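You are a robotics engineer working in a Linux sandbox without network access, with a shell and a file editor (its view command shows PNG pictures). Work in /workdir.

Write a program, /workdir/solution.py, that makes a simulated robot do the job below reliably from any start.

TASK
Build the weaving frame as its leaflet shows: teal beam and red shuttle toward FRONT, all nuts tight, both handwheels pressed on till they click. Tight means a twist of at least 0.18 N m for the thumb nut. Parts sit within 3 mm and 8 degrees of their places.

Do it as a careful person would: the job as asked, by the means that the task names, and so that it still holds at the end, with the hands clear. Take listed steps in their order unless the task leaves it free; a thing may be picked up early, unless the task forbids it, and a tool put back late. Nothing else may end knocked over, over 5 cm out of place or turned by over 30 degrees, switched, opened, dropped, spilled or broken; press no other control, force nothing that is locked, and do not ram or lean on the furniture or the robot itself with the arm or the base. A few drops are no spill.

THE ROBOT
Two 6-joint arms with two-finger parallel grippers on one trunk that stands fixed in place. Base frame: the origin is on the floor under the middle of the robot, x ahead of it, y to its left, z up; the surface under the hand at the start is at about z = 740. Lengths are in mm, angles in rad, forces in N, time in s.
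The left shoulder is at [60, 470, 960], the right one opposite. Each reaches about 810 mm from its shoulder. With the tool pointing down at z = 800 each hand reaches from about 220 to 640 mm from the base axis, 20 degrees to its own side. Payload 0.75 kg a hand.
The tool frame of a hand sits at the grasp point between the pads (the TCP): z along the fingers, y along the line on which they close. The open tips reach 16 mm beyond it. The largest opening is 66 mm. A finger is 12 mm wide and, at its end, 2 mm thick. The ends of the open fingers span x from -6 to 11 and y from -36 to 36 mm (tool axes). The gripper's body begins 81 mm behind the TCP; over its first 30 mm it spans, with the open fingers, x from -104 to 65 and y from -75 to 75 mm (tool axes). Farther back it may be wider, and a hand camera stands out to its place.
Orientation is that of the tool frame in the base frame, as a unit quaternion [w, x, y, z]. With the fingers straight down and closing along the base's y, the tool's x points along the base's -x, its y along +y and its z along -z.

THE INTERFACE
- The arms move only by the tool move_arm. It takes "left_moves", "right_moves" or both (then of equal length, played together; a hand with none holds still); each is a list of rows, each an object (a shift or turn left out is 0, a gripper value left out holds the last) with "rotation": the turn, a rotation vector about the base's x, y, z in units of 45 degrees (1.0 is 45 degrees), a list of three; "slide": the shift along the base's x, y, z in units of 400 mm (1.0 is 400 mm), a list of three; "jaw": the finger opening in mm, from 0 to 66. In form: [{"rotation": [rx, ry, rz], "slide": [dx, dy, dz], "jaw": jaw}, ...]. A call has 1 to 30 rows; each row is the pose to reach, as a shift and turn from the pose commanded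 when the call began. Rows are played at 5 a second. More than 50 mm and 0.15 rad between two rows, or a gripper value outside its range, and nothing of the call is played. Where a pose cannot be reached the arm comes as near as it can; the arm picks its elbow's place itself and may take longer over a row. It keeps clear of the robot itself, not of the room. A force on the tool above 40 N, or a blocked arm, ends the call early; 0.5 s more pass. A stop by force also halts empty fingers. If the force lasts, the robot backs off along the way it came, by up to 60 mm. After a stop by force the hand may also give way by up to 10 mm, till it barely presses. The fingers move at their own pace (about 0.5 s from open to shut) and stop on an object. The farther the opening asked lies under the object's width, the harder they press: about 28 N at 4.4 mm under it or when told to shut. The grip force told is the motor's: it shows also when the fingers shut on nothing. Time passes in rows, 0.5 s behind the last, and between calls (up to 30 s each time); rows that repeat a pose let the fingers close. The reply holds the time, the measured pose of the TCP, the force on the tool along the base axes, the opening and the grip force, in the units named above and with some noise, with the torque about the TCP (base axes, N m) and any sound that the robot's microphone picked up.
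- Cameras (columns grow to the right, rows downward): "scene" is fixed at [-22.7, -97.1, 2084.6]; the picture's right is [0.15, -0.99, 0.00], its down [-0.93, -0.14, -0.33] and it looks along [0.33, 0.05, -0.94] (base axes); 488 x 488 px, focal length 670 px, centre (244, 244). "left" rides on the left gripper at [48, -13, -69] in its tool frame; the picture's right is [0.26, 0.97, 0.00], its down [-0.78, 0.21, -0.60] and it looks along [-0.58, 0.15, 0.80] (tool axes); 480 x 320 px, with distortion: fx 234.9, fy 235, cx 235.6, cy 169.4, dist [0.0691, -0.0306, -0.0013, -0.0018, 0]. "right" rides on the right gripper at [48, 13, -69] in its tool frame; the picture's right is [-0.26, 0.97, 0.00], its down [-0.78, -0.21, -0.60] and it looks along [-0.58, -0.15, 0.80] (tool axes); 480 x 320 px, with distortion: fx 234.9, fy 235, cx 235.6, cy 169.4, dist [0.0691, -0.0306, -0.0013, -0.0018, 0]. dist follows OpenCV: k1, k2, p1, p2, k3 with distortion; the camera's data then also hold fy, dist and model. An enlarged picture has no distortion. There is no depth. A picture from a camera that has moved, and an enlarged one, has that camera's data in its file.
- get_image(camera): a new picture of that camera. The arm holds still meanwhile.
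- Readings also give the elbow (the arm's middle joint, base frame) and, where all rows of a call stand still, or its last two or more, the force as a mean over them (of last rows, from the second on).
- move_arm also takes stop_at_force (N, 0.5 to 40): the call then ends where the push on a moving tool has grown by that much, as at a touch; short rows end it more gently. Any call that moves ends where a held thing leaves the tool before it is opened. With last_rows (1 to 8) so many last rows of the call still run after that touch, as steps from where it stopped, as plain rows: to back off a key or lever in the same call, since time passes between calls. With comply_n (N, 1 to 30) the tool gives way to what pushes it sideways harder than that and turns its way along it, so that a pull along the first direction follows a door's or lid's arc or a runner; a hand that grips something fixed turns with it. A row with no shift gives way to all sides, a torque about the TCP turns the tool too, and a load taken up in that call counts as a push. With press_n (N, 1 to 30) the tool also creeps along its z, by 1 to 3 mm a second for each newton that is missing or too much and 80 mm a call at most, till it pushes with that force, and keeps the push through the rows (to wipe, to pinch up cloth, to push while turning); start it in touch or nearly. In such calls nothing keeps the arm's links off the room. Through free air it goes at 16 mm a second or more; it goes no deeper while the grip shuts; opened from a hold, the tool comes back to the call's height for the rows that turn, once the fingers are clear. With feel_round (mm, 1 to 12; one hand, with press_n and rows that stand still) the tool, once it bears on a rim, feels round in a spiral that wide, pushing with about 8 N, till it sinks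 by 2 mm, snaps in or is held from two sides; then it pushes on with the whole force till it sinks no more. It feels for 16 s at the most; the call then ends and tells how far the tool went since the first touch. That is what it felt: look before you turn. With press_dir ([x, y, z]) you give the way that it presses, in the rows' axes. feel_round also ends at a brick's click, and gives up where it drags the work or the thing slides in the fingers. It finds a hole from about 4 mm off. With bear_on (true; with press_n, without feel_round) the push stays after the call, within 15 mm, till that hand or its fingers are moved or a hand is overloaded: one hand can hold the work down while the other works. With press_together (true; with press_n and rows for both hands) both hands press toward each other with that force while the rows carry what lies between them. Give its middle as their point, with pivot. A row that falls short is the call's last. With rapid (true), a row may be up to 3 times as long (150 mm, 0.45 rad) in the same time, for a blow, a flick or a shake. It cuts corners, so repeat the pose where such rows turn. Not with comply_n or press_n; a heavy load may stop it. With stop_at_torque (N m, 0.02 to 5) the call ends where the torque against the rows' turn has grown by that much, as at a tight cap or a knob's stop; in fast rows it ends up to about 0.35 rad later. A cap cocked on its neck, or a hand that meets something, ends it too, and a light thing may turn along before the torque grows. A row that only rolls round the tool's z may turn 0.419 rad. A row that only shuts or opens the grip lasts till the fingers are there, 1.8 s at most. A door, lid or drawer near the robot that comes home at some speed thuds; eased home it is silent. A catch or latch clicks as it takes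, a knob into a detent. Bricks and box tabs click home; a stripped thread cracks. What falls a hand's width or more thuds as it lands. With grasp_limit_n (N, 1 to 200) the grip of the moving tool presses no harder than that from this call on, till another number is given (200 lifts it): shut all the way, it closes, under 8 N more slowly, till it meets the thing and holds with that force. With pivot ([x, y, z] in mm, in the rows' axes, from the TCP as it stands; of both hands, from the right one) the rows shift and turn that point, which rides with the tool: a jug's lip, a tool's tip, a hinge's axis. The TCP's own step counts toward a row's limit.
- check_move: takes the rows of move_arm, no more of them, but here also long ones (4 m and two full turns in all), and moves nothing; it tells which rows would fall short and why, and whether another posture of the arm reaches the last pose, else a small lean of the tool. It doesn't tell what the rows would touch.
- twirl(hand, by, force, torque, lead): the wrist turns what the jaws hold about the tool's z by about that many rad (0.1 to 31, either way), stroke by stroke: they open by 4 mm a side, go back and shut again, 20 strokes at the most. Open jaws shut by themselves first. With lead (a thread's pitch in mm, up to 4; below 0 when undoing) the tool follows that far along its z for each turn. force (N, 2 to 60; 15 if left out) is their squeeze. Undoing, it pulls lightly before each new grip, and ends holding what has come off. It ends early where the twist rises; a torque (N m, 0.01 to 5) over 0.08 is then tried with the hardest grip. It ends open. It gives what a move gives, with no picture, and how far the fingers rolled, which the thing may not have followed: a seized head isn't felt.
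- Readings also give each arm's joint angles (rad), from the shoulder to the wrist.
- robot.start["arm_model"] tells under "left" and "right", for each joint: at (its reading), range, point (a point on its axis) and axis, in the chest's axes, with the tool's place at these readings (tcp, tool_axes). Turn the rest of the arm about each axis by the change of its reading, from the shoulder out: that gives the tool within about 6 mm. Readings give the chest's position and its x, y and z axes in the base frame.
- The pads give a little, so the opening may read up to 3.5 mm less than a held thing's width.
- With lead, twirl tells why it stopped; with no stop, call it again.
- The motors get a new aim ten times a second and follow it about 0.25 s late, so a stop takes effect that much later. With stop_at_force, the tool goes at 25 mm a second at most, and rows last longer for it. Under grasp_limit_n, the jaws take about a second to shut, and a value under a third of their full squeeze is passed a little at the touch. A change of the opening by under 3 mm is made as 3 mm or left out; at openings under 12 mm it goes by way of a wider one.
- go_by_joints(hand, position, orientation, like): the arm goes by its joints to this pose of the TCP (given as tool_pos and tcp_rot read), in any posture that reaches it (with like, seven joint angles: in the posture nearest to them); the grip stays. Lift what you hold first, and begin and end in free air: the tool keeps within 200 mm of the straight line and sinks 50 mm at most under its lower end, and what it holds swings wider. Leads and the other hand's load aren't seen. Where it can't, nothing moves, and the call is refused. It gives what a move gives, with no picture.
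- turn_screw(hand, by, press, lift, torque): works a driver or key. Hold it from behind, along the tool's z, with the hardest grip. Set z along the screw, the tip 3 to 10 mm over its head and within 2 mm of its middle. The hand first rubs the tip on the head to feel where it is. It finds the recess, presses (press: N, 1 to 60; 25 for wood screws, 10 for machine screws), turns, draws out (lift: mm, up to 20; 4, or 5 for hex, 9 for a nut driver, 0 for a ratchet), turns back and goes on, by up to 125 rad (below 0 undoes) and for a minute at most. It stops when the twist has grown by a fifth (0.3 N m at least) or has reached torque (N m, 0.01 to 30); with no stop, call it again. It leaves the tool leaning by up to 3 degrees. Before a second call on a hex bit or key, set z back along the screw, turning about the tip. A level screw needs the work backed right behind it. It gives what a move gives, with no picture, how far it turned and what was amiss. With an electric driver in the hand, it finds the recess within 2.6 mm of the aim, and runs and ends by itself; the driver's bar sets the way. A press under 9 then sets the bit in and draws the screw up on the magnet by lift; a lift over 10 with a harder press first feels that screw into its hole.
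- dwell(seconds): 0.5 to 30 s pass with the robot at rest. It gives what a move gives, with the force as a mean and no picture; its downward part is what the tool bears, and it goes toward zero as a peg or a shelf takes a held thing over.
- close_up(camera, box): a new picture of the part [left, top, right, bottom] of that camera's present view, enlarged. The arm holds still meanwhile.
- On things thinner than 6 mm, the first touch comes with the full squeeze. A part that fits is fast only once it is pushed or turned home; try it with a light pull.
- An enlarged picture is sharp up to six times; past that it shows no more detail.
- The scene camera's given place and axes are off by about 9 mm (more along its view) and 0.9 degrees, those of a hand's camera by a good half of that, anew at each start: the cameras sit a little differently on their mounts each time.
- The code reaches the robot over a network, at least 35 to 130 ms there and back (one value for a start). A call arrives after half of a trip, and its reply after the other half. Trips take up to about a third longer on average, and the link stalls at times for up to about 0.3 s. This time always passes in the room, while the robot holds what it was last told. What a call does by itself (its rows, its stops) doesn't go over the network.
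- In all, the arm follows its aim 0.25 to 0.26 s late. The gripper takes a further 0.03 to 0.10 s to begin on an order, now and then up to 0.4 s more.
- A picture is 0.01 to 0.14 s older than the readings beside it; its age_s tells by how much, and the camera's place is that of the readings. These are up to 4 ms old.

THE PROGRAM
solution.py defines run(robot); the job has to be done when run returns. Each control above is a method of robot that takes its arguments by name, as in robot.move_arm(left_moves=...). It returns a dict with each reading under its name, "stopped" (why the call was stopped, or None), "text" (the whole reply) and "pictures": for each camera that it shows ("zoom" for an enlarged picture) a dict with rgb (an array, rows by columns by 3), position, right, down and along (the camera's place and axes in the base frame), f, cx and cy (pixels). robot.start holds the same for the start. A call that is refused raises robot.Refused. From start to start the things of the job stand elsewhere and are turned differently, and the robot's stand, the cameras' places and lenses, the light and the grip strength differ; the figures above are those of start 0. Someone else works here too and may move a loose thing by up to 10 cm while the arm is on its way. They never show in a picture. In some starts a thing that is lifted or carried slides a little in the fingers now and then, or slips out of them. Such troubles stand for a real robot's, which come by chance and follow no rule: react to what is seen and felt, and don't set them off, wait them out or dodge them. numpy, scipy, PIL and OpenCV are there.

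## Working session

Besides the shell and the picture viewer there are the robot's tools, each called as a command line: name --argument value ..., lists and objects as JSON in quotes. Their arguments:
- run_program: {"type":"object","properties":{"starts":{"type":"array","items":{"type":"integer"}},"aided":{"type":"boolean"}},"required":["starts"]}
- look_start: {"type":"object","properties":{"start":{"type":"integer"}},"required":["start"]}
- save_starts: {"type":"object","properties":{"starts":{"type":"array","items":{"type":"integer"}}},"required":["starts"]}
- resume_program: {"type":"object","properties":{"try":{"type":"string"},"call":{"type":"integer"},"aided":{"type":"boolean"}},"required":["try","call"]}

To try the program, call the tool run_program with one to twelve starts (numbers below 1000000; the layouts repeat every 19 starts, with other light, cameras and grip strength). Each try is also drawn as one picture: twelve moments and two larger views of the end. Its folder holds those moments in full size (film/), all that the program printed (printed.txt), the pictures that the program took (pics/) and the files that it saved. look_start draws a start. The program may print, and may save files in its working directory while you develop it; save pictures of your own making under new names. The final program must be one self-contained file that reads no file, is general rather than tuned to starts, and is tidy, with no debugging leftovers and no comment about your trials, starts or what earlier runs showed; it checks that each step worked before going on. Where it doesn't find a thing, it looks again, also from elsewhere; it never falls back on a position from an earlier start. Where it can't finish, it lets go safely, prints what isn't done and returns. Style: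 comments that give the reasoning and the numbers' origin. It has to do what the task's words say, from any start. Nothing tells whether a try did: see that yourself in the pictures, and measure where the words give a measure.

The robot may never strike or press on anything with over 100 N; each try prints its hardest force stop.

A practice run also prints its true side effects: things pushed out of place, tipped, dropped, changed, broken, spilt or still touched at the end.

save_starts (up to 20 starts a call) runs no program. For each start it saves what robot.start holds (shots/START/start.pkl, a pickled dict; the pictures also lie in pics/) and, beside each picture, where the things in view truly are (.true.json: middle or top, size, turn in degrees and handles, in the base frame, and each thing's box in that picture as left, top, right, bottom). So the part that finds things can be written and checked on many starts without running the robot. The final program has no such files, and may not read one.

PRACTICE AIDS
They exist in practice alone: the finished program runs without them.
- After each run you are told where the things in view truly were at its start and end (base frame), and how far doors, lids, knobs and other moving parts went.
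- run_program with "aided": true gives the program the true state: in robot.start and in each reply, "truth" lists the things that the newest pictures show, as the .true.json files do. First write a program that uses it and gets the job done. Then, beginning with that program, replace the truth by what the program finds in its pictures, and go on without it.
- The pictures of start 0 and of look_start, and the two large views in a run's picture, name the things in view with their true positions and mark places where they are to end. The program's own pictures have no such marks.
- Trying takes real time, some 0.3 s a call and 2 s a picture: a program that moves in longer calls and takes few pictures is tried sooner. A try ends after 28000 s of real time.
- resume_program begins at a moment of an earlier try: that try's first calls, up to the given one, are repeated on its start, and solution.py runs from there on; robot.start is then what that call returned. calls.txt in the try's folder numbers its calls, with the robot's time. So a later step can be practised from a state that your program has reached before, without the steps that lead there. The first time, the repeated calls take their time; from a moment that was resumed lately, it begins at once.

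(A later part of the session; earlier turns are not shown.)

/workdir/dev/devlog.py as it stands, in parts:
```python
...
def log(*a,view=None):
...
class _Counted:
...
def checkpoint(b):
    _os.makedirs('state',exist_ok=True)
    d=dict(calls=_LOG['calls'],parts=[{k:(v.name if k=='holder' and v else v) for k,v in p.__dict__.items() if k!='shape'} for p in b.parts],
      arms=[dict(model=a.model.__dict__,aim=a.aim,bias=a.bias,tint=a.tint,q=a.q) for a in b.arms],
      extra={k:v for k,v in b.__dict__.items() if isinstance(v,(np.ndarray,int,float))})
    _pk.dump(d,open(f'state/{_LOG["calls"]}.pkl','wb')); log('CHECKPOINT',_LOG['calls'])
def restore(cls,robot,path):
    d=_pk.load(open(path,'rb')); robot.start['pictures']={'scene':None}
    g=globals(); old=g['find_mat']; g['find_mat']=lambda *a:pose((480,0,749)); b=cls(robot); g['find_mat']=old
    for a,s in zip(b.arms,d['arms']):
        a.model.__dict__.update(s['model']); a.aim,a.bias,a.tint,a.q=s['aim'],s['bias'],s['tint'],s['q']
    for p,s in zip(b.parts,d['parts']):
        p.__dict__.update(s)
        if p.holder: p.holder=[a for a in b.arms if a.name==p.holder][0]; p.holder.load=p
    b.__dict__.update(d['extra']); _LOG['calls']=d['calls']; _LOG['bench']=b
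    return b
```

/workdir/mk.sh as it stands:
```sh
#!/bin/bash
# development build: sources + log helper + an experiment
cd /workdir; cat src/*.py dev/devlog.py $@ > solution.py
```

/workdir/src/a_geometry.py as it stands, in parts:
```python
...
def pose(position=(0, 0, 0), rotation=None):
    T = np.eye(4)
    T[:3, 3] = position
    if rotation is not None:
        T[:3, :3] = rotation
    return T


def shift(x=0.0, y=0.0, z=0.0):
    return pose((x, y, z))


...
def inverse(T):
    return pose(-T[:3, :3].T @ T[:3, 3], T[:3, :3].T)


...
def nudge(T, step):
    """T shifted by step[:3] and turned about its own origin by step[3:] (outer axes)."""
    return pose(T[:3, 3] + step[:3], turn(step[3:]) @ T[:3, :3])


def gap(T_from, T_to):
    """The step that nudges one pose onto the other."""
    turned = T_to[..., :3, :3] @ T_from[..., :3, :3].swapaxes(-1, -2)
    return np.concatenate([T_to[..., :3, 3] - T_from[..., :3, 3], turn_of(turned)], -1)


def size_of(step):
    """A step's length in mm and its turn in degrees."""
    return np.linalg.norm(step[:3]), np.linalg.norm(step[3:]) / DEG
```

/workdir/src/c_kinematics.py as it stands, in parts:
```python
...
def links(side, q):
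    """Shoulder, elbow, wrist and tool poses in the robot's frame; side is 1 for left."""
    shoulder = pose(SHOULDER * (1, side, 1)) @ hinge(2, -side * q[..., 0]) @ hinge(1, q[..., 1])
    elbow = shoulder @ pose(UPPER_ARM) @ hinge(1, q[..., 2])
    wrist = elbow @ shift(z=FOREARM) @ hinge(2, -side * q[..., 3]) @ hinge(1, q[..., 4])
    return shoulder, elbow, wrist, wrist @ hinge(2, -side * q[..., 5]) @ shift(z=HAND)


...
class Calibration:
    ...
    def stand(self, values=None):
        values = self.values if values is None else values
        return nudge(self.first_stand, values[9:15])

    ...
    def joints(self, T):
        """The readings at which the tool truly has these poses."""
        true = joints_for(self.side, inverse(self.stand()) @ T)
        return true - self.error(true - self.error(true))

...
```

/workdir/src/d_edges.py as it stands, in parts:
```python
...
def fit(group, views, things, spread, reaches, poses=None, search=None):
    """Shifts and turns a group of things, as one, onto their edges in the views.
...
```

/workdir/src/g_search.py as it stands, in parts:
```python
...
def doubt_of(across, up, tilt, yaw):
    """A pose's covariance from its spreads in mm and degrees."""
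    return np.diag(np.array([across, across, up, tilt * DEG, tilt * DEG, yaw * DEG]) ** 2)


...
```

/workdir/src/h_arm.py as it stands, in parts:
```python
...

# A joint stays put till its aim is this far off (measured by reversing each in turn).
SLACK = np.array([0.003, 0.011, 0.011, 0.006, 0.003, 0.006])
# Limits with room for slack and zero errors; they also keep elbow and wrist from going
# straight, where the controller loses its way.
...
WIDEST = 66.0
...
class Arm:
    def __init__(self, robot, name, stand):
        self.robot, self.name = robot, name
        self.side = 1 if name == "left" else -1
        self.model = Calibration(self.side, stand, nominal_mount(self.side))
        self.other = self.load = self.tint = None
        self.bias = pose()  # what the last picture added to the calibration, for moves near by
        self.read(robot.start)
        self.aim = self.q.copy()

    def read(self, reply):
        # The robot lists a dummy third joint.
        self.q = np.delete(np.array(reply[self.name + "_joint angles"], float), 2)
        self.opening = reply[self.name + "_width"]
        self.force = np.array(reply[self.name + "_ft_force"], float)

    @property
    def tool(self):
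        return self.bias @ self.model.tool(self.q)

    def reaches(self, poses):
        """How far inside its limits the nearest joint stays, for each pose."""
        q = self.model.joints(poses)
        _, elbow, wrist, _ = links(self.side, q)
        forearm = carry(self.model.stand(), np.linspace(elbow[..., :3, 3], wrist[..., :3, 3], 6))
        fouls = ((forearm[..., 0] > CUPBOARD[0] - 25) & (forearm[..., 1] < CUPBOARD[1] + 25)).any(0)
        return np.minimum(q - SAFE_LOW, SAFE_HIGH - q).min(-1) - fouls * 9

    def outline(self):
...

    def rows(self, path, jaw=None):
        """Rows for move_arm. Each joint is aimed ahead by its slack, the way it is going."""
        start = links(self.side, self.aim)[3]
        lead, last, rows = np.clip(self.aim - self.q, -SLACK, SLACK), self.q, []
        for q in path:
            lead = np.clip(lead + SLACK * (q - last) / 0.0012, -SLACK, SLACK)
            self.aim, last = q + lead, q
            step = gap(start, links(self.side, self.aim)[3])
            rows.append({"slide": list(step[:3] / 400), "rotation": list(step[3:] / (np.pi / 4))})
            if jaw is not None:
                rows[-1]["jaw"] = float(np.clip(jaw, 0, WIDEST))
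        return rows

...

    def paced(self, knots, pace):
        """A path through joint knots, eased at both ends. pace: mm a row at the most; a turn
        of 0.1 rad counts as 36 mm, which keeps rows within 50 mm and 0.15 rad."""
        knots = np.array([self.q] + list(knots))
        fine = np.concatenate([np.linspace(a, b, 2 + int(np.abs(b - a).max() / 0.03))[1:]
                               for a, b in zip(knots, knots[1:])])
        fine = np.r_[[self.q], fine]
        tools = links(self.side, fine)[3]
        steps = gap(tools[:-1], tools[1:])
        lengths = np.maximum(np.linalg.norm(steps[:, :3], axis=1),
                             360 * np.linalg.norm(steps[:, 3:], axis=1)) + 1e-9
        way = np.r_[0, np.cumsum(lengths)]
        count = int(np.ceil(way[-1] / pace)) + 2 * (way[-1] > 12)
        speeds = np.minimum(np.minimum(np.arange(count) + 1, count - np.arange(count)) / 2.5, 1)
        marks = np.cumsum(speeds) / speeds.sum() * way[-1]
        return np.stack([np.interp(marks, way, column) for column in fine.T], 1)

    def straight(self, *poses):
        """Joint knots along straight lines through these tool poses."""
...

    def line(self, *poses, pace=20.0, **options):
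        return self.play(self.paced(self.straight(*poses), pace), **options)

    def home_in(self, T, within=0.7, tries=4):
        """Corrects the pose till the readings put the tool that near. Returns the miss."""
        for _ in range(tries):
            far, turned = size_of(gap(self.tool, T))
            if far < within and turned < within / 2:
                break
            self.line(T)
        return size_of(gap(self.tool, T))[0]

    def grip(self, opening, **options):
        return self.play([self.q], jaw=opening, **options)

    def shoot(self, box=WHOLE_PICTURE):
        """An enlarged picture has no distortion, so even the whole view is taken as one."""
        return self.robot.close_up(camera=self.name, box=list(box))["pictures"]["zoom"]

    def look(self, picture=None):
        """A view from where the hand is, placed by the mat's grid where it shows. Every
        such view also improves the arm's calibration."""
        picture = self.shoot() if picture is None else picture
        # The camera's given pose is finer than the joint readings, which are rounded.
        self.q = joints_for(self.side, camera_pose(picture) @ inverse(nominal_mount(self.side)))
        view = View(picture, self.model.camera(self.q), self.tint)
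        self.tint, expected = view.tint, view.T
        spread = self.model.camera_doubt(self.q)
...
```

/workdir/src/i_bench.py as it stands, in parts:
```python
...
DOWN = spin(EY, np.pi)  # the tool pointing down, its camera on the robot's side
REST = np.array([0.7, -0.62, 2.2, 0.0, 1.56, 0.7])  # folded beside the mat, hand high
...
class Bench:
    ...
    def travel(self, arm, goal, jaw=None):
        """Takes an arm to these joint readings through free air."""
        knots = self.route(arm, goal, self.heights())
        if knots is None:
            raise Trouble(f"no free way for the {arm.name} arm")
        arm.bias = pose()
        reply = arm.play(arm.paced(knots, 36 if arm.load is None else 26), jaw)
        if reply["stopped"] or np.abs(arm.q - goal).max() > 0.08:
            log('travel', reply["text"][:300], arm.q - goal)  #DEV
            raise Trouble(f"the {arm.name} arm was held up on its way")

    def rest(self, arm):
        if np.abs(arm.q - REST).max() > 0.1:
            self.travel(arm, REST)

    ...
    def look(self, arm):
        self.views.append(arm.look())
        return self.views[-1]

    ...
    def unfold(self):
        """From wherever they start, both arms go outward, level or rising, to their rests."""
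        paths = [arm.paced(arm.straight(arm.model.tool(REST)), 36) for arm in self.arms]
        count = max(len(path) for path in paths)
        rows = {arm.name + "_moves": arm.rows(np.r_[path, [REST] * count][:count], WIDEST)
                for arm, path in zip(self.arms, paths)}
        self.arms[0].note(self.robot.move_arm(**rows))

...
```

View /workdir/start0/pics/000_scene.png

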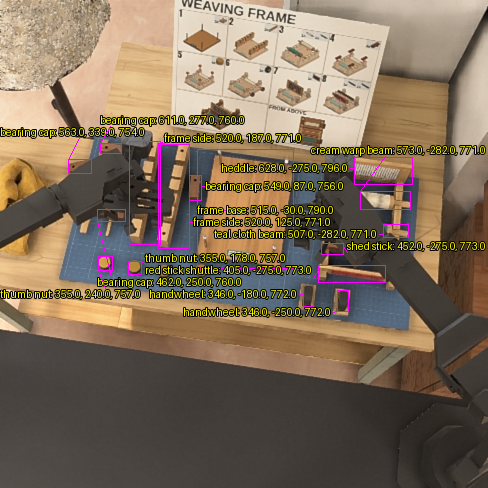

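```bash
cd /workdir && cat src/e_*.py | head -120; cat runs/012_start8/log.txt | tail -60; ls runs/012_start8 pics; cat dev/e15.py
```

```text
# ======================================================================================
# Where the cameras are. The mat's printed grid (10 mm, every fifth line bold) gives a hand
# camera's true pose; the fingers in its picture give its seat on the gripper.
# ======================================================================================

def camera_pose(picture):
    axes = np.array([picture["right"], picture["down"], picture["along"]], float).T
    return pose(picture["position"], Rotation.from_matrix(axes).as_matrix())


def from_above(view, z, low, high, cell, image):
    """The image as it would lie on the level z: rows count x and columns y."""
    x, y = (np.arange(a, b, cell) for a, b in zip(low, high))
    points = np.stack(np.broadcast_arrays(x[:, None], y[None, :], z), -1)
    pixels = view.project(points)
    return view.colours(pixels, image), view.holds(pixels, 1) & (view.depth(points) > 1)


def on_level(view, pixels, z):
    rays = view.rays(pixels)
    return view.T[:3, 3] + rays * (z - view.T[2, 3]) / np.minimum(rays[:, 2:], -1e-3)


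def find_mat(picture, height):
    """The mat's rough pose in the robot's frame: the rectangle that holds most blue."""
    view = View(picture, camera_pose(picture))
    cell, low, high = 5.0, np.array([50.0, -750.0]), np.array([950.0, 750.0])
    blue, _ = from_above(view, height, low, high, cell, view.blue.astype(np.float32))
    grid = np.stack(np.meshgrid(*[np.arange(-90, 91) * cell] * 2, indexing="ij"), -1)
    best = (0, None)
    for yaw in np.arange(-40, 41, 2) * DEG:
        beyond = (np.abs(grid @ turn(EZ * yaw)[:2, :2]) - MAT_HALF).max(-1)
        kernel = np.where(beyond < 0, 1 + beyond.clip(-30) / 100, -1.0 * (beyond < 30))
        score = cv2.filter2D(blue, -1, kernel.astype(np.float32), borderType=cv2.BORDER_CONSTANT)
        x, y = low + np.array(np.unravel_index(score.argmax(), score.shape)) * cell
        best = max(best, (score.max(), flat(x, y, height, yaw)), key=lambda pair: pair[0])
    return best[1] if best[0] * cell ** 2 > 0.08 * 4 * MAT_HALF.prod() else None


def open_mat(view):
    """Pixels well inside the bare mat, its pale lines included."""
    closed = cv2.morphologyEx(view.blue.astype(np.uint8), cv2.MORPH_CLOSE, np.ones((3, 3)))
    return cv2.erode(closed, np.ones((7, 7))) > 0


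def paleness(view, blur):
    return cv2.GaussianBlur(np.log(view.rgb[..., :2].sum(2) + 10), (0, 0), blur)


class GridLines(Marks):
    """The middles of the grid's cell sides that a view shows."""

    def __init__(self, view, reach):
        x, y = np.meshgrid(*[np.arange(-half, half + 1, 10.0) for half in GRID_HALF])
        nodes = np.c_[x.ravel(), y.ravel(), 0 * x.ravel()]
        along = np.repeat([EX, EY], len(nodes), 0)
        points = np.r_[nodes, nodes] + 5 * along
        pixels = view.project(points)
        keep = ((points[:, :2] <= GRID_HALF).all(1) & (view.depth(points) > 20)
                & view.holds(pixels, 4))
        keep[keep] = open_mat(view)[tuple(pixels[keep, ::-1].T.astype(int))]
        points, along, pixels = points[keep], along[keep], pixels[keep]
        tangent = view.project(points + along) - pixels
        across = unit(tangent)[:, ::-1] * (1, -1)
        apart = np.abs(((view.project(points + along[:, [1, 0, 2]]) - pixels) * across).sum(1))
        keep = apart > 0.45  # lines under 4.5 px apart run together
        self.view, self.points, self.across = view, points[keep], across[keep]
        self.count = len(self.points)
        if not self.count:
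            return
        self.scale, self.expect = view.f / view.depth(self.points), np.ones(self.count)
        line = np.arange(-20, 21)[None, :, None] * self.STEP
        middle = pixels[keep, None] + self.across[:, None] * line
        pale = paleness(view, 0.6)
        profile = np.mean([view.colours(middle + tangent[keep, None] * s, pale)
                           for s in np.linspace(-3.6, 3.6, 7)], 0)
        ridge = profile[:, 4:-4] - (profile[:, :-8] + profile[:, 8:]) / 2
        self.likeness = np.clip(ridge / 0.04, 0, 1)
        self._peaks(ridge, np.maximum(min(reach, 4.5) * apart[keep], 1.2))
        self.axis, self.weight = along[keep, 0].astype(int), ridge[:, 14:19].max(1).clip(0, 0.3)

    def slip(self):
        """The shift in whole cells that puts the boldest lines where the mat has them."""
        shift = np.zeros(3)
        for k in (0, 1):
            mine = self.axis == k
            fifth = np.rint((GRID_HALF[k] - self.points[mine, k]) / 10).astype(int) % 5
            counts = np.bincount(fifth, None, 5)
            boldness = np.bincount(fifth, self.weight[mine], 5) / np.maximum(counts, 1)
            if counts.min() >= 4 and boldness.max() > 1.25 * boldness[0]:
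                shift[k] = 10 * ((boldness.argmax() + 2) % 5 - 2)
        return shift


def trace_grid(view, spread):
    """Moves the view's camera onto the grid. Returns the pose's covariance if enough of
    the grid is seen and agrees, else None."""
    start = view.T
    for reach in (4.0, 2.5, 1.5):
        lines = GridLines(view, reach)
        if lines.count < 25:
            break
        slopes = -lines.jacobian(view.T[:3, 3])
        step, doubt = settle([(lines, slopes)], gap(view.T, start), spread, reach)
        view.T = nudge(view.T, step)
    else:
        found, weight = lines.nearest(slopes @ step, 2.0)
        clear = weight > 0.2
        miss = np.abs(found - slopes @ step) / lines.scale
        if clear.mean() > 0.6 and np.median(miss[clear]) < 0.3:
            view.T = pose(lines.slip()) @ view.T
            return doubt
    view.T = start
    return None


def guess_from_grid(view):
    """A camera pose from the grid alone, for a start that is up to 8 degrees and 25 mm
    off in height: the turn from where the two families of lines meet, the height and the
[44 57s 56] found teal beam 0.75 [  27.2 -251.1   21.8] [-0.  0.  1.] 0
[44 57s 56] found cream beam 0.86 [  93.1 -251.1   21.7] [-0.02  0.    1.  ] 0
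[44 57s 56] found heddle 0.66 [ 147.9 -244.6   46.7] [-0.01  0.    1.  ] 0
[44 57s 56] found shuttle 0.63 [ -75.2 -244.5   24.6] [0. 0. 1.] 0
[44 57s 56] found shed stick 0.91 [ -27.9 -244.9   24.3] [-0.01 -0.    1.  ] 0
[44 57s 56] found wheel 0.66 [-133.9 -150.1   22.9] [-0.    0.02  1.  ] 0
[44 57s 56] found wheel 0.56 [-134.2 -220.2   23.2] [-0. -0.  1.] -1
[44 57s 58] found nut 0.78 [-124.9  208.4    7.6] [0.01 0.01 1.  ] 1
[44 57s 58] found nut 0.77 [-124.    32.2    8.2] [ 0.   -0.01  1.  ] 178
[44 57s 58] found nut 0.77 [-124.9  270.     8.5] [-0.  0.  1.] -178
[44 57s 58] found nut 0.74 [-125.   146.1    8. ] [ 0. -0.  1.] -2
[44 57s 65] found cap 0.99 [124.8 383.9   0.9] [0.15 0.99 0.02] 171
[44 57s 65] found cap 0.98 [ 17.3 340.9  10.5] [0.   0.11 0.99] 78
[44 57s 65] found cap 0.91 [143.1 270.3   9.9] [ 0.   -0.06  1.  ] -141
[44 57s 65] found cap 0.89 [-59.5 278.6  10.9] [0.01 0.01 1.  ] 167
[44 57s 65] CHECKPOINT 44
[46 76s 78] arrive [  0.9   -3.32   9.3  -13.75 -10.09  -6.86]
[47 77s 79] 0 0 [ -1.05  -1.05   6.65 -13.15  -6.68  -1.07] [  1.76 -17.86   5.95   3.85  -2.43  -0.98] [-0.6  1.  -2.3]
[48 77s 79] 0 1 [-0.06 -0.1   1.68 -1.74  3.08  1.92] [-1.24 -1.86 -3.05  3.85  5.57 -0.98] [ 3.5 -4.1 -0.1]
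[49 78s 80] 0 2 [ 0.62  1.86 -1.99  7.94 -0.56 -0.3 ] [-1.24  3.14  1.95 -6.15  0.57  1.02] [-0.4  0.  -2.2]
[50 79s 81] 1 0 [-0.17  0.47 -1.01  0.72  2.46  7.37] [-0.99  1.32  1.47  1.47 -0.64  5.78] [-0.8 -0.5  0.8]
[51 80s 82] 1 1 [ 0.31  0.21  0.07  1.35  1.73 -0.04] [-0.99  1.32 -2.53  0.47  3.36 -1.22] [ 1.1 -0.5  1.4]
[52 81s 82] 1 2 [-0.15  2.38 -1.54  5.67 -1.72 -2.58] [-0.99 -1.68  8.47 -5.53 -3.64 -1.22] [-2.5  3.3  0.3]
[53 82s 83] 2 0 [-2.01 -1.73  2.22 -1.77 -1.83 -6.34] [ 5.9  -4.69 -0.22 -0.29  2.39 -0.34] [ 3.7 -3.4 -1. ]
[54 82s 84] 2 1 [ 0.68 -0.2  -1.12 -2.13  4.89 -0.77] [-3.1   4.31 -3.22  5.71  0.39 -6.34] [ 3.5 -2.6 -0.8]
[55 84s 84] 2 2 [ 2.71  2.45 -1.4   7.69 -2.15  1.6 ] [-5.1   4.31 -2.22 -7.29  2.39 -0.34] [-2.5  2.5 -0.4]
[56 84s 85] 3 0 [-0.59 -0.03  0.16  0.7  -0.87  5.85] [ 1.48 -1.33  1.7  -1.21 -0.35  7.85] [-2.8  3.5  0.2]
[57 85s 86] 3 1 [-1.65 -0.73  0.69 -1.88  5.29 -0.15] [ 1.48 -1.33 -0.3   5.79  3.65 -1.15] [ 2.2 -1.6  0.1]
[58 86s 86] 3 2 [  1.56  -1.68   0.68  -6.61 -10.68  -4.45] [  1.48  -1.33  -0.3   -4.21 -10.35  -1.15] [ 0.8  0.2 -1.1]
[59 87s 87] 4 0 [-0.2   2.64 -1.64 11.19  2.35 -0.71] [-1.03  1.88  2.74 -6.12  5.38  0.87] [-1.7  1.5  0.6]
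[60 88s 88] 4 1 [ 0.03 -0.1  -0.15 -2.47  1.34  6.12] [-1.03 -0.12  0.74  2.88 -1.62  3.87] [ 0.9 -0.9  1.3]
[61 88s 88] 4 2 [ 1.24  0.45  0.67  1.69 -3.49 -1.84] [-1.03 -0.12 -2.26 -4.12  1.38 -1.13] [-0.2  0.2  1.6]
[62 89s 89] 5 0 [-1.3  -2.74  1.82 -6.94 -3.03 -4.35] [ 5.07 -3.25 -1.18  2.42 -2.79 -0.32] [-0.3 -0.2 -2.2]
[63 90s 90] 5 1 [ 0.89  2.91 -1.75  3.83  1.36  2.92] [-4.93 -0.25  6.82 -1.58 -2.79 -1.32] [ 0.7  0.6 -1.5]
[64 91s 90] 5 2 [ 0.96  2.26 -1.8   8.02  7.25  3.78] [-4.93  5.75 -3.18  0.42  8.21 -1.32] [ 3.5 -4.8 -0.6]
[65 92s 91] 6 0 [ 0.49  0.42 -1.29  0.42  3.77  2.52] [-2.54  3.47 -1.2   2.87  0.45 -1.21] [-2.3  3.2 -0.1]
[66 93s 92] 6 1 [ 0.87  1.37 -0.8   1.06 -1.6  -3.59] [-2.54 -0.53  3.8  -2.13 -3.55 -5.21] [-3.2  4.3 -0.4]
[67 93s 92] 6 2 [-2.16 -0.59 -0.53 -0.82  5.13  1.35] [ 2.46 -0.53  2.8   4.87  0.45  1.79] [ 0.6 -1.6  1. ]
[68 95s 94] arrive [ 0.08 -1.68 -1.26  4.45 -5.92 -0.98]
[69 96s 94] 0 0 [-1.22 -1.57  0.85 -2.22 -3.51  1.22] [ 4.2  -3.74  3.58 -0.46 -3.98  5.56] [-4.8  4.  -1. ]
[70 97s 95] 0 1 [ -2.38  -1.12   1.42   0.59   3.12 -10.12] [ 4.2  -3.74  1.58  1.54  5.02 -6.44] [ 3.9 -2.6 -0.5]
[71 98s 96] 0 2 [-0.29 -1.1   1.75  1.98 -5.66 -9.56] [ 4.2  -2.74 -1.42 -5.46  1.02 -3.44] [ 2.9 -2.6 -0.8]
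[72 98s 96] 1 0 [-0.28  0.75  1.95 -2.32 -5.34 -0.33] [-0.2  -8.48  7.98 -1.61 -5.12  0.01] [ 4.6 -2.9 -1.6]
[73 99s 97] 1 1 [-1.03 -0.1   0.46 -1.73  4.42  1.76] [-0.2  -1.48  0.98  4.39  2.88  0.01] [ 5.2 -2.6 -0.8]
[74 100s 97] 1 2 [ 1.91  0.66 -0.55  6.54 -4.67  4.15] [-0.2   4.52 -6.02 -8.61  1.88  7.01] [ 3.9 -3.  -1. ]
[75 101s 98] 2 0 [ 0.26 -1.04 -1.18  1.58  2.42 -2.87] [ 1.17  6.22 -6.64  0.36  3.29 -1.86] [ 3.9 -3.6  0. ]
[76 102s 99] 2 1 [ 0.63 -0.56 -1.74 -0.53  2.83  4.82] [-0.83  6.22 -4.64  2.36  0.29  3.14] [-3.8  3.6  0.2]
[77 102s 100] 2 2 [ 0.45  1.75 -2.31 10.44  2.89 -3.41] [-0.83  6.22 -2.64 -6.64  5.29 -1.86] [-0.5  2.1 -0.2]
[78 103s 100] 3 0 [ 3.1   0.75  0.86  4.25 -7.45  2.35] [-1.91  3.27 -8.83 -8.54  2.48  3.41] [-5.4  3.6 -0.3]
[79 104s 101] 3 1 [ 0.22  1.41 -1.17  0.44 -1.75  1.79] [-1.91 -1.73  7.17 -1.54 -6.52  0.41] [-4.8  2.6 -0.7]
[80 105s 101] 3 2 [ 0.22  1.41 -1.17  0.44 -1.76 -0.21] [-1.91 -1.73  7.17 -1.54 -6.52 -1.59] [ 2.9 -1.3  0.4]
[81 106s 102] 4 0 [ 0.95  0.92  1.7  -2.83 -0.97 -0.59] [-3.31 -3.24 -0.38  1.76  1.13 -4.53] [ 3.3 -3.1 -0.5]
[82 107s 103] 4 1 [  0.24  -1.55   1.69   2.16 -11.15   0.56] [ 5.69 -3.24 -0.38 -9.24 -3.87  9.47] [ 2.7 -1.9 -0.4]
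[83 107s 104] 4 2 [-2.29 -2.89  0.74 -3.84  2.41  0.47] [ 5.69 -1.24 -0.38  4.76  1.13  4.47] [ 2.4 -1.3 -1.5]
[84 108s 104] 5 0 [-1.71 -0.29 -1.98  0.29  4.21  0.09] [ 1.64  0.88  5.48  2.56 -2.9   0.88] [-2.3  1.4 -1.7]
[85 109s 105] 5 1 [ 0.93  1.51  0.54  8.33 -2.34 -6.71] [-0.36  0.88 -3.52 -8.44  6.1  -4.12] [ 1.9 -1.8  1.2]
[86 110s 105] 5 2 [-0.21 -0.21 -0.01 -0.94  2.66  2.12] [-0.36  0.88 -1.52  2.56  2.1   0.88] [-3.5  3.  -0.9]
[87 111s 106] 6 0 [ 1.2   2.36  0.3  -0.01  0.97  0.06] [-5.55 -1.71  1.87  0.71  0.57 -5.74] [ 4.8 -4.  -1.1]
[88 112s 107] 6 1 [ 0.52 -1.08  0.11  0.66 -8.55  1.56] [ 3.45 -0.71  0.87 -6.29 -6.43  7.26] [ 4.  -3.  -1.5]
[89 112s 107] 6 2 [-1.06 -0.54 -0.87  4.06  0.25  2.61] [ 3.45  1.29  0.87 -3.29  0.57  7.26] [ 3.2 -2.6 -1. ]
pics:
a.png
b.png
ov0.png
ov1.png

runs/012_start8:
calls.txt
film
film.png
log.txt
pics
printed.txt
solution.py
state
views
def run(robot):
    b=restore(Bench,_Counted(robot),'/workdir/runs/012_start8/state/44.pkl'); r=b.robot
    arm=b.arms[0]; b.rest(arm.other)
    b.travel(arm,arm.model.joints(flat(-20,140,135,0)@DOWN)); ALL={}
    def rec(tag,rep):
        arm.read(rep); ALL.setdefault(tag,[]).append((np.zeros(6),rep['clock'],rep['left_tool_pos'],rep['left_tcp_rot'],arm.q.copy(),rep.get('left_mean force',rep['left_ft_force']),rep['left_wrist_torque']))
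    def mv(tag,d,rot=(0,0,0),n=1,**k): rec(tag,r.move_arm(left_moves=[dict(slide=list(np.array(d)/400),rotation=list(np.array(rot)/(np.pi/4)))]*n,**k))
    u=unit(np.array([300,-310,0.])); ax=np.cross(EZ,u)
    for k in range(40): mv('rad',u*.25)
    for k in range(40): mv('roll',[0,0,0],EZ*.001)
    for k in range(40): mv('pitch',[0,0,0],ax*.0007)
    for k in range(40): mv('down',-EZ*.4)
    for k in range(40): mv('radwig',u*.25,EZ*.03*(-1)**k)
    _pk.dump(list(ALL.values()),open('D.pkl','wb'))
```

```bash
cd /workdir && python3 - <<'EOF'
import re
s=open('src/h_arm.py').read()
s=s.replace('''# A joint stays put till its aim is this far off (measured by reversing each in turn).
SLACK = np.array([0.003, 0.011, 0.011, 0.006, 0.003, 0.006])
''','')
s=s.replace('''        self.read(robot.start)
        self.aim = self.q.copy()

    def read(self, reply):
        # The robot lists a dummy third joint.
        self.q = np.delete(np.array(reply[self.name + "_joint angles"], float), 2)
        self.opening = reply[self.name + "_width"]
        self.force = np.array(reply[self.name + "_ft_force"], float)
''','''        self.read(robot.start)
        self.aim = self.told  # the pose last commanded, in the robot's frame

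    def read(self, reply):
        # The robot lists a dummy third joint. Its angles come in steps of 1.5 mrad; the
        # tool's place comes in steps of 0.1 mm, and refines them.
        q = np.delete(np.array(reply[self.name + "_joint angles"], float), 2)
        rotation = Rotation.from_quat(np.roll(reply[self.name + "_tcp_rot"], -1)).as_matrix()
        T = links(self.side, q)[3]
        slopes = gap(T, links(self.side, q + 1e-5 * np.eye(6))[3]) / 1e-5
        weighted = slopes / np.repeat([0.05, 0.0006], 3) ** 2
        self.q = q + np.linalg.solve(weighted @ slopes.T + np.eye(6) / 0.0005 ** 2,
                                     weighted @ gap(T, pose(reply[self.name + "_tool_pos"], rotation)))
        self.opening = reply[self.name + "_width"]
        self.force = self.model.stand()[:3, :3] @ reply[self.name + "_ft_force"]

    @property
    def told(self):
        """The tool's pose as the robot tells it."""
        return links(self.side, self.q)[3]
''')
a=s.index('    def rows(self'); b=s.index('    def paced(')
s=s[:a]+'''    def rows(self, aims, jaw=None):
        """Rows for move_arm from tool poses in the robot's frame."""
        rows = [{"slide": list(step[:3] / 400), "rotation": list(step[3:] / (np.pi / 4))}
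                for step in gap(self.aim, np.array(aims))]
        self.aim = aims[-1]
        return rows if jaw is None else [{**row, "jaw": float(np.clip(jaw, 0, WIDEST))} for row in rows]

    def note(self, reply):
        """Takes in a reply's readings for both arms."""
        for arm in (self, self.other):
            arm.read(reply)
        if reply["stopped"]:
            self.aim = self.told
        return reply

    def play(self, aims, jaw=None, **options):
        """Runs through these aims, in as many calls as it takes, unless a call is stopped."""
        for first in range(0, len(aims), 30):
            rows = self.rows(aims[first:first + 30], jaw)
            reply = self.note(self.robot.move_arm(**{self.name + "_moves": rows}, **options))
            if reply["stopped"]:
                break
        return reply

    def aims(self, path, lead=None):
        """Aims for a path. The soft arm trails its aim; it keeps the present lead, or
        goes over to the given one."""
        now = gap(self.told, self.aim)
        leads = np.linspace(now, now if lead is None else lead, len(path) + 1)[1:]
        return [nudge(T, ahead) for T, ahead in zip(links(self.side, np.array(path))[3], leads)]

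'''+s[b:]
a=s.index('    def line(self'); b=s.index('    def shoot(')
s=s[:a]+'''    def line(self, *poses, pace=20.0, **options):
        return self.play(self.aims(self.paced(self.straight(*poses), pace)), **options)

    def jog(self, step, rows=1, **options):
        """Adds a small step, given in the mat's axes, to the aim."""
        q = self.model.joints(inverse(self.bias) @ nudge(self.tool, step))
        told = gap(self.told, links(self.side, q)[3])
        told[3:] *= step[3:].any()
        return self.play([nudge(self.aim, told * (k + 1) / rows) for k in range(rows)], **options)

    def home_in(self, T, within=0.7, tries=8):
        """Corrects the pose till the readings put the tool that near. Returns the miss."""
        for _ in range(tries):
            miss = gap(self.tool, T)
            log('   home', miss * [1, 1, 1, 1e3, 1e3, 1e3], gap(self.told, self.aim) * [1, 1, 1, 1e3, 1e3, 1e3], self.force)  #DEV
            far, turned = size_of(miss)
            if far < within and turned < 0.6:
                break
            # The controller lets turns under 0.6 degrees pass, and then makes them in a jump.
            miss[3:] *= turned > 0.6
            self.jog(miss)
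        return size_of(gap(self.tool, T))[0]

    def grip(self, opening, **options):
        return self.play([self.aim], jaw=opening, **options)

'''+s[b:]
open('src/h_arm.py','w').write(s)
s=open('src/i_bench.py').read()
s=s.replace('''reply = arm.play(arm.paced(knots, 36 if arm.load is None else 26), jaw)''','''reply = arm.play(arm.aims(arm.paced(knots, 36 if arm.load is None else 26), np.zeros(6)), jaw)
        log('   travel', arm.name, arm.q, gap(arm.told, arm.aim) * [1, 1, 1, 1e3, 1e3, 1e3])  #DEV''')
s=s.replace('''arm.rows(np.r_[path, [REST] * count][:count], WIDEST)''','''arm.rows(arm.aims(np.r_[path, [REST] * count][:count]), WIDEST)''')
open('src/i_bench.py','w').write(s)
s=open('dev/devlog.py').read()
s=s.replace("a.aim,a.bias,a.tint,a.q=s['aim'],s['bias'],s['tint'],s['q']","a.aim,a.bias,a.tint,a.q=s['aim'],s['bias'],s['tint'],s['q']\n        if a.aim.shape==(6,): a.aim=links(a.side,a.aim)[3]")
open('dev/devlog.py','w').write(s)
EOF
grep found runs/012_start8/log.txt; cat runs/012_start8/calls.txt | tail -5; python3 - <<'EOF'
import json,glob
for f in glob.glob('/workdir/shots/8/pics/*scene*.true.json')[:1]:
    d=json.load(open(f)); print(json.dumps(d)[:3000])
EOF
```

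```text
[44 57s 54] found base 0.81 [35.   0.  40.9] [ 0. -0.  1.] 0
[44 57s 56] found side 1.0 [ 39.9 155.3  22.4] [0. 0. 1.] -1
[44 57s 56] found side 0.91 [ 40.  217.4  22.3] [ 0.   -0.01  1.  ] -179
[44 57s 56] found teal beam 0.75 [  27.2 -251.1   21.8] [-0.  0.  1.] 0
[44 57s 56] found cream beam 0.86 [  93.1 -251.1   21.7] [-0.02  0.    1.  ] 0
[44 57s 56] found heddle 0.66 [ 147.9 -244.6   46.7] [-0.01  0.    1.  ] 0
[44 57s 56] found shuttle 0.63 [ -75.2 -244.5   24.6] [0. 0. 1.] 0
[44 57s 56] found shed stick 0.91 [ -27.9 -244.9   24.3] [-0.01 -0.    1.  ] 0
[44 57s 56] found wheel 0.66 [-133.9 -150.1   22.9] [-0.    0.02  1.  ] 0
[44 57s 56] found wheel 0.56 [-134.2 -220.2   23.2] [-0. -0.  1.] -1
[44 57s 58] found nut 0.78 [-124.9  208.4    7.6] [0.01 0.01 1.  ] 1
[44 57s 58] found nut 0.77 [-124.    32.2    8.2] [ 0.   -0.01  1.  ] 178
[44 57s 58] found nut 0.77 [-124.9  270.     8.5] [-0.  0.  1.] -178
[44 57s 58] found nut 0.74 [-125.   146.1    8. ] [ 0. -0.  1.] -2
[44 57s 65] found cap 0.99 [124.8 383.9   0.9] [0.15 0.99 0.02] 171
[44 57s 65] found cap 0.98 [ 17.3 340.9  10.5] [0.   0.11 0.99] 78
[44 57s 65] found cap 0.91 [143.1 270.3   9.9] [ 0.   -0.06  1.  ] -141
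[44 57s 65] found cap 0.89 [-59.5 278.6  10.9] [0.01 0.01 1.  ] 167
85 109.0 s move_arm
86 109.8 s move_arm
87 110.7 s move_arm
88 111.5 s move_arm
89 112.3 s move_arm
{"time_s": 0.0, "things": [{"name": "frame base", "centre": [415.0, 20.0, 790.0], "size": [172.0, 230.0, 82.0], "yaw": -90.0, "tilt": 0, "foot_top_z": [749.0, 831.0], "box": [207, 175, 310, 300]}, {"name": "frame side", "centre": [420.0, 175.0, 771.0], "size": [20.0, 220.0, 45.0], "yaw": -91.0, "tilt": 0, "foot_top_z": [749.0, 794.0], "box": [164, 207, 205, 309]}, {"name": "frame side", "centre": [420.0, 237.0, 771.0], "size": [20.0, 220.0, 45.0], "yaw": -89.0, "tilt": 0, "foot_top_z": [749.0, 794.0], "box": [135, 216, 179, 318]}, {"name": "teal cloth beam", "centre": [407.0, -232.0, 771.0], "size": [27.0, 27.0, 175.0], "yaw": 0.0, "tilt": 90, "foot_top_z": [757.0, 785.0]}, {"name": "cream warp beam", "centre": [473.0, -232.0, 771.0], "size": [27.0, 27.0, 175.0], "yaw": 0.0, "tilt": 90, "foot_top_z": [757.0, 785.0], "box": [314, 177, 331, 192]}, {"name": "bearing cap", "centre": [320.0, 298.0, 760.0], "size": [20.0, 56.0, 18.0], "yaw": -103.0, "tilt": 0, "foot_top_z": [751.0, 769.0], "box": [138, 315, 149, 335]}, {"name": "bearing cap", "centre": [505.0, 404.0, 750.0], "size": [20.0, 56.0, 18.0], "yaw": 76.0, "tilt": 90, "foot_top_z": [740.0, 760.0], "box": [66, 246, 78, 274]}, {"name": "bearing cap", "centre": [397.0, 361.0, 760.0], "size": [20.0, 56.0, 18.0], "yaw": 168.0, "tilt": 5, "foot_top_z": [748.0, 771.0], "box": [90, 290, 118, 304]}, {"name": "bearing cap", "centre": [523.0, 290.0, 759.0], "size": [20.0, 56.0, 18.0], "yaw": -51.0, "tilt": 5, "foot_top_z": [748.0, 770.0], "box": [106, 223, 133, 244]}, {"name": "heddle", "centre": [528.0, -225.0, 796.0], "size": [160.0, 8.0, 84.0], "yaw": -90.0, "tilt":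 0, "foot_top_z": [754.0, 838.0], "box": [305, 131, 378, 172]}, {"name": "shed stick", "centre": [352.0, -225.0, 773.0], "size": [160.0, 6.0, 32.0], "yaw": -90.0, "tilt": 0, "foot_top_z": [757.0, 789.0], "box": [335, 216, 398, 240]}, {"name": "red stick shuttle", "centre": [305.0, -225.0, 773.0], "size": [160.0, 11.0, 32.0], "yaw": -90.0, "tilt": 0, "foot_top_z": [757.0, 789.0], "box": [344, 229, 416, 259]}, {"name": "handwheel", "centre": [246.0, -130.0, 772.0], "size": [39.0, 39.0, 16.0], "yaw": -161.0, "tilt": 90, "foot_top_z": [753.0, 792.0], "box": [342, 274, 356, 294]}, {"name": "handwheel", "centre": [246.0, -200.0, 772.0], "size": [39.0, 39.0, 16.0], "yaw": -161.0, "tilt": 90, "foot_top_z": [753.0, 792.0], "box": [372, 264, 387, 283]}, {"name": "thumb nut", "centre": [255.0, 290.0, 757.0], "size": [26.0, 26.0, 17.0], "yaw": -90.0, "tilt": 0, "foot_top_z": [749.0, 766.0], "box": [150, 342, 163, 356]}, {"name": "thumb nut", "centre": [255.0, 228.0, 757.0], "size": [26.0, 26.0, 17.0], "yaw": -90.0, "tilt": 0, "foot_top_z": [749.0, 766.0], "box": [179, 332, 192, 346]}]}
```

```bash
cd /workdir && cat > dev/e16.py <<'EOF'
PINCH=np.array([3.4,0,13.])
S6=[1,1,1,1e3,1e3,1e3]
def tool_at(point,rot):
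    T=pose(rotation=rot[:3,:3]); T[:3,3]=point-T[:3,:3]@PINCH; return T
def refit(b,group,view,spread,reaches=(6.,3.,1.5)):
    old=group[0].world
    poses,doubt,merit=fit(group,[view],b.things,spread,reaches)
    log('  refit',group[0].name,gap(old,poses[0])*S6,merit,np.sqrt(np.diag(doubt))*S6)
    for t,T in zip(group,poses): t.T=T if t.holder is None else inverse(t.holder.tool)@T
    return merit
def pick(b,arm,part,G,width,opening,up=60):
    b.rest(arm.other)
    b.travel(arm,arm.model.joints(part.T@G@shift(z=-40)),opening)
    v=b.look(arm); refit(b,[part],v,doubt_of(3,1,1,3))
    T=part.T@G
    arm.home_in(T@shift(z=-25),2.0); arm.line(T@shift(z=-6),pace=10); arm.home_in(T,1.0)
    before=arm.tool
    arm.grip(0); log('grip',arm.opening,_LOG['last'][arm.name+'_finger_force'],gap(before,arm.tool)*S6,arm.force)
    part.T,part.holder,arm.load=inverse(arm.tool)@part.T,arm,part
    arm.line(shift(z=up)@arm.tool,pace=12); log('lifted',arm.opening,gap(arm.told,arm.aim)*S6,arm.force)
    v=b.look(arm); refit(b,[part],v,doubt_of(3,3,4,2))
def run(robot):
    b=restore(Bench,_Counted(robot),'/workdir/runs/012_start8/state/44.pkl'); r=b.robot
    arm=b.arms[0]; side=b.parts[1]
    G=tool_at(np.array([-15.5,0,32]),DOWN)
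    pick(b,arm,side,G,20,45,up=75)
    seat=shift(0,70,16)
    def goal(up): return b.base.T@shift(z=up)@seat@inverse(side.T)
    b.travel(arm,arm.model.joints(goal(66+20)))
    arm.home_in(goal(66+14),1.5)
    v=b.look(arm); refit(b,[side],v,doubt_of(1,1,1,1),(3.,1.5)); refit(b,[b.base],v,doubt_of(1,.3,.1,.5),(3.,1.5))
    checkpoint(b)
    for up in [66+10,66+8,66+6,66+4,66+3,66+2,66+1,66,65,64,63,62,60,58]:
        miss=gap(arm.tool,goal(up)); log(' step',up,miss*S6,gap(arm.told,arm.aim)*S6,arm.force)
        miss[3:]*=size_of(miss)[1]>.6
        arm.jog(miss)
    log(' end',gap(arm.tool,goal(58))*S6,gap(arm.told,arm.aim)*S6,arm.force)
    v=b.look(arm); refit(b,[side],v,doubt_of(1,1,1,1),(3.,1.5))
    b.robot.get_image(camera='scene')
    checkpoint(b)
    if abs(gap(arm.tool,goal(58))[2])<4:
        for up in [50,40,30,20,10,5,2,0,-2,-4]:
            miss=gap(arm.tool,goal(up)); log(' step',up,miss*S6,gap(arm.told,arm.aim)*S6,arm.force)
            miss[3:]*=size_of(miss)[1]>.6
            arm.jog(miss,2)
        v=b.look(arm); refit(b,[side],v,doubt_of(1,1,1,1),(3.,1.5))
        checkpoint(b)
EOF
./mk.sh dev/e16.py
```

```text
(no output)
```

resume_program --try "012_start8" --call 44

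```text
start 8: the program ran to its end; ended at 102 s after 47 calls; force stops 0; side effects: sl side0 is still touched; picture: runs/017_start8/film.png
truly, at the start (base frame, mm): frame base middle [415.0, 20.0, 790.0], turned -90.0 degrees; frame side middle [420.0, 175.0, 771.0], turned -91.0 degrees; frame side middle [420.0, 237.0, 771.0], turned -89.0 degrees; teal cloth beam middle [407.0, -232.0, 771.0], turned 0.0 degrees; cream warp beam middle [473.0, -232.0, 771.0], turned 0.0 degrees; bearing cap middle [320.0, 298.0, 760.0], turned -103.0 degrees; bearing cap middle [505.0, 404.0, 750.0], turned 76.0 degrees; bearing cap middle [397.0, 361.0, 760.0], turned 168.0 degrees; bearing cap middle [523.0, 290.0, 759.0], turned -51.0 degrees; heddle middle [528.0, -225.0, 796.0], turned -90.0 degrees; shed stick middle [352.0, -225.0, 773.0], turned -90.0 degrees; red stick shuttle middle [305.0, -225.0, 773.0], turned -90.0 degrees; handwheel middle [246.0, -130.0, 772.0], turned -161.0 degrees; handwheel middle [246.0, -200.0, 772.0], turned -161.0 degrees; thumb nut middle [255.0, 290.0, 757.0], turned -90.0 degrees; thumb nut middle [255.0, 228.0, 757.0], turned -90.0 degrees
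truly, at the end (base frame, mm): frame base middle [415.0, 20.0, 790.0], turned -90.0 degrees; frame side middle [415.0, 89.0, 787.0], turned -90.0 degrees; frame side middle [420.0, 237.0, 771.0], turned -89.0 degrees; teal cloth beam middle [407.0, -232.0, 771.0], turned 0.0 degrees; cream warp beam middle [473.0, -232.0, 771.0], turned 0.0 degrees; bearing cap middle [320.0, 298.0, 760.0], turned -103.0 degrees; bearing cap middle [505.0, 404.0, 750.0], turned 76.0 degrees; bearing cap middle [397.0, 361.0, 760.0], turned 168.0 degrees; bearing cap middle [523.0, 290.0, 759.0], turned -51.0 degrees; heddle middle [528.0, -225.0, 796.0], turned -90.0 degrees; shed stick middle [352.0, -225.0, 773.0], turned -90.0 degrees; red stick shuttle middle [305.0, -225.0, 773.0], turned -90.0 degrees; handwheel middle [246.0, -130.0, 772.0], turned -161.0 degrees; handwheel middle [246.0, -200.0, 772.0], turned -161.0 degrees; thumb nut middle [255.0, 290.0, 757.0], turned -90.0 degrees; thumb nut middle [255.0, 228.0, 757.0], turned -90.0 degrees
```

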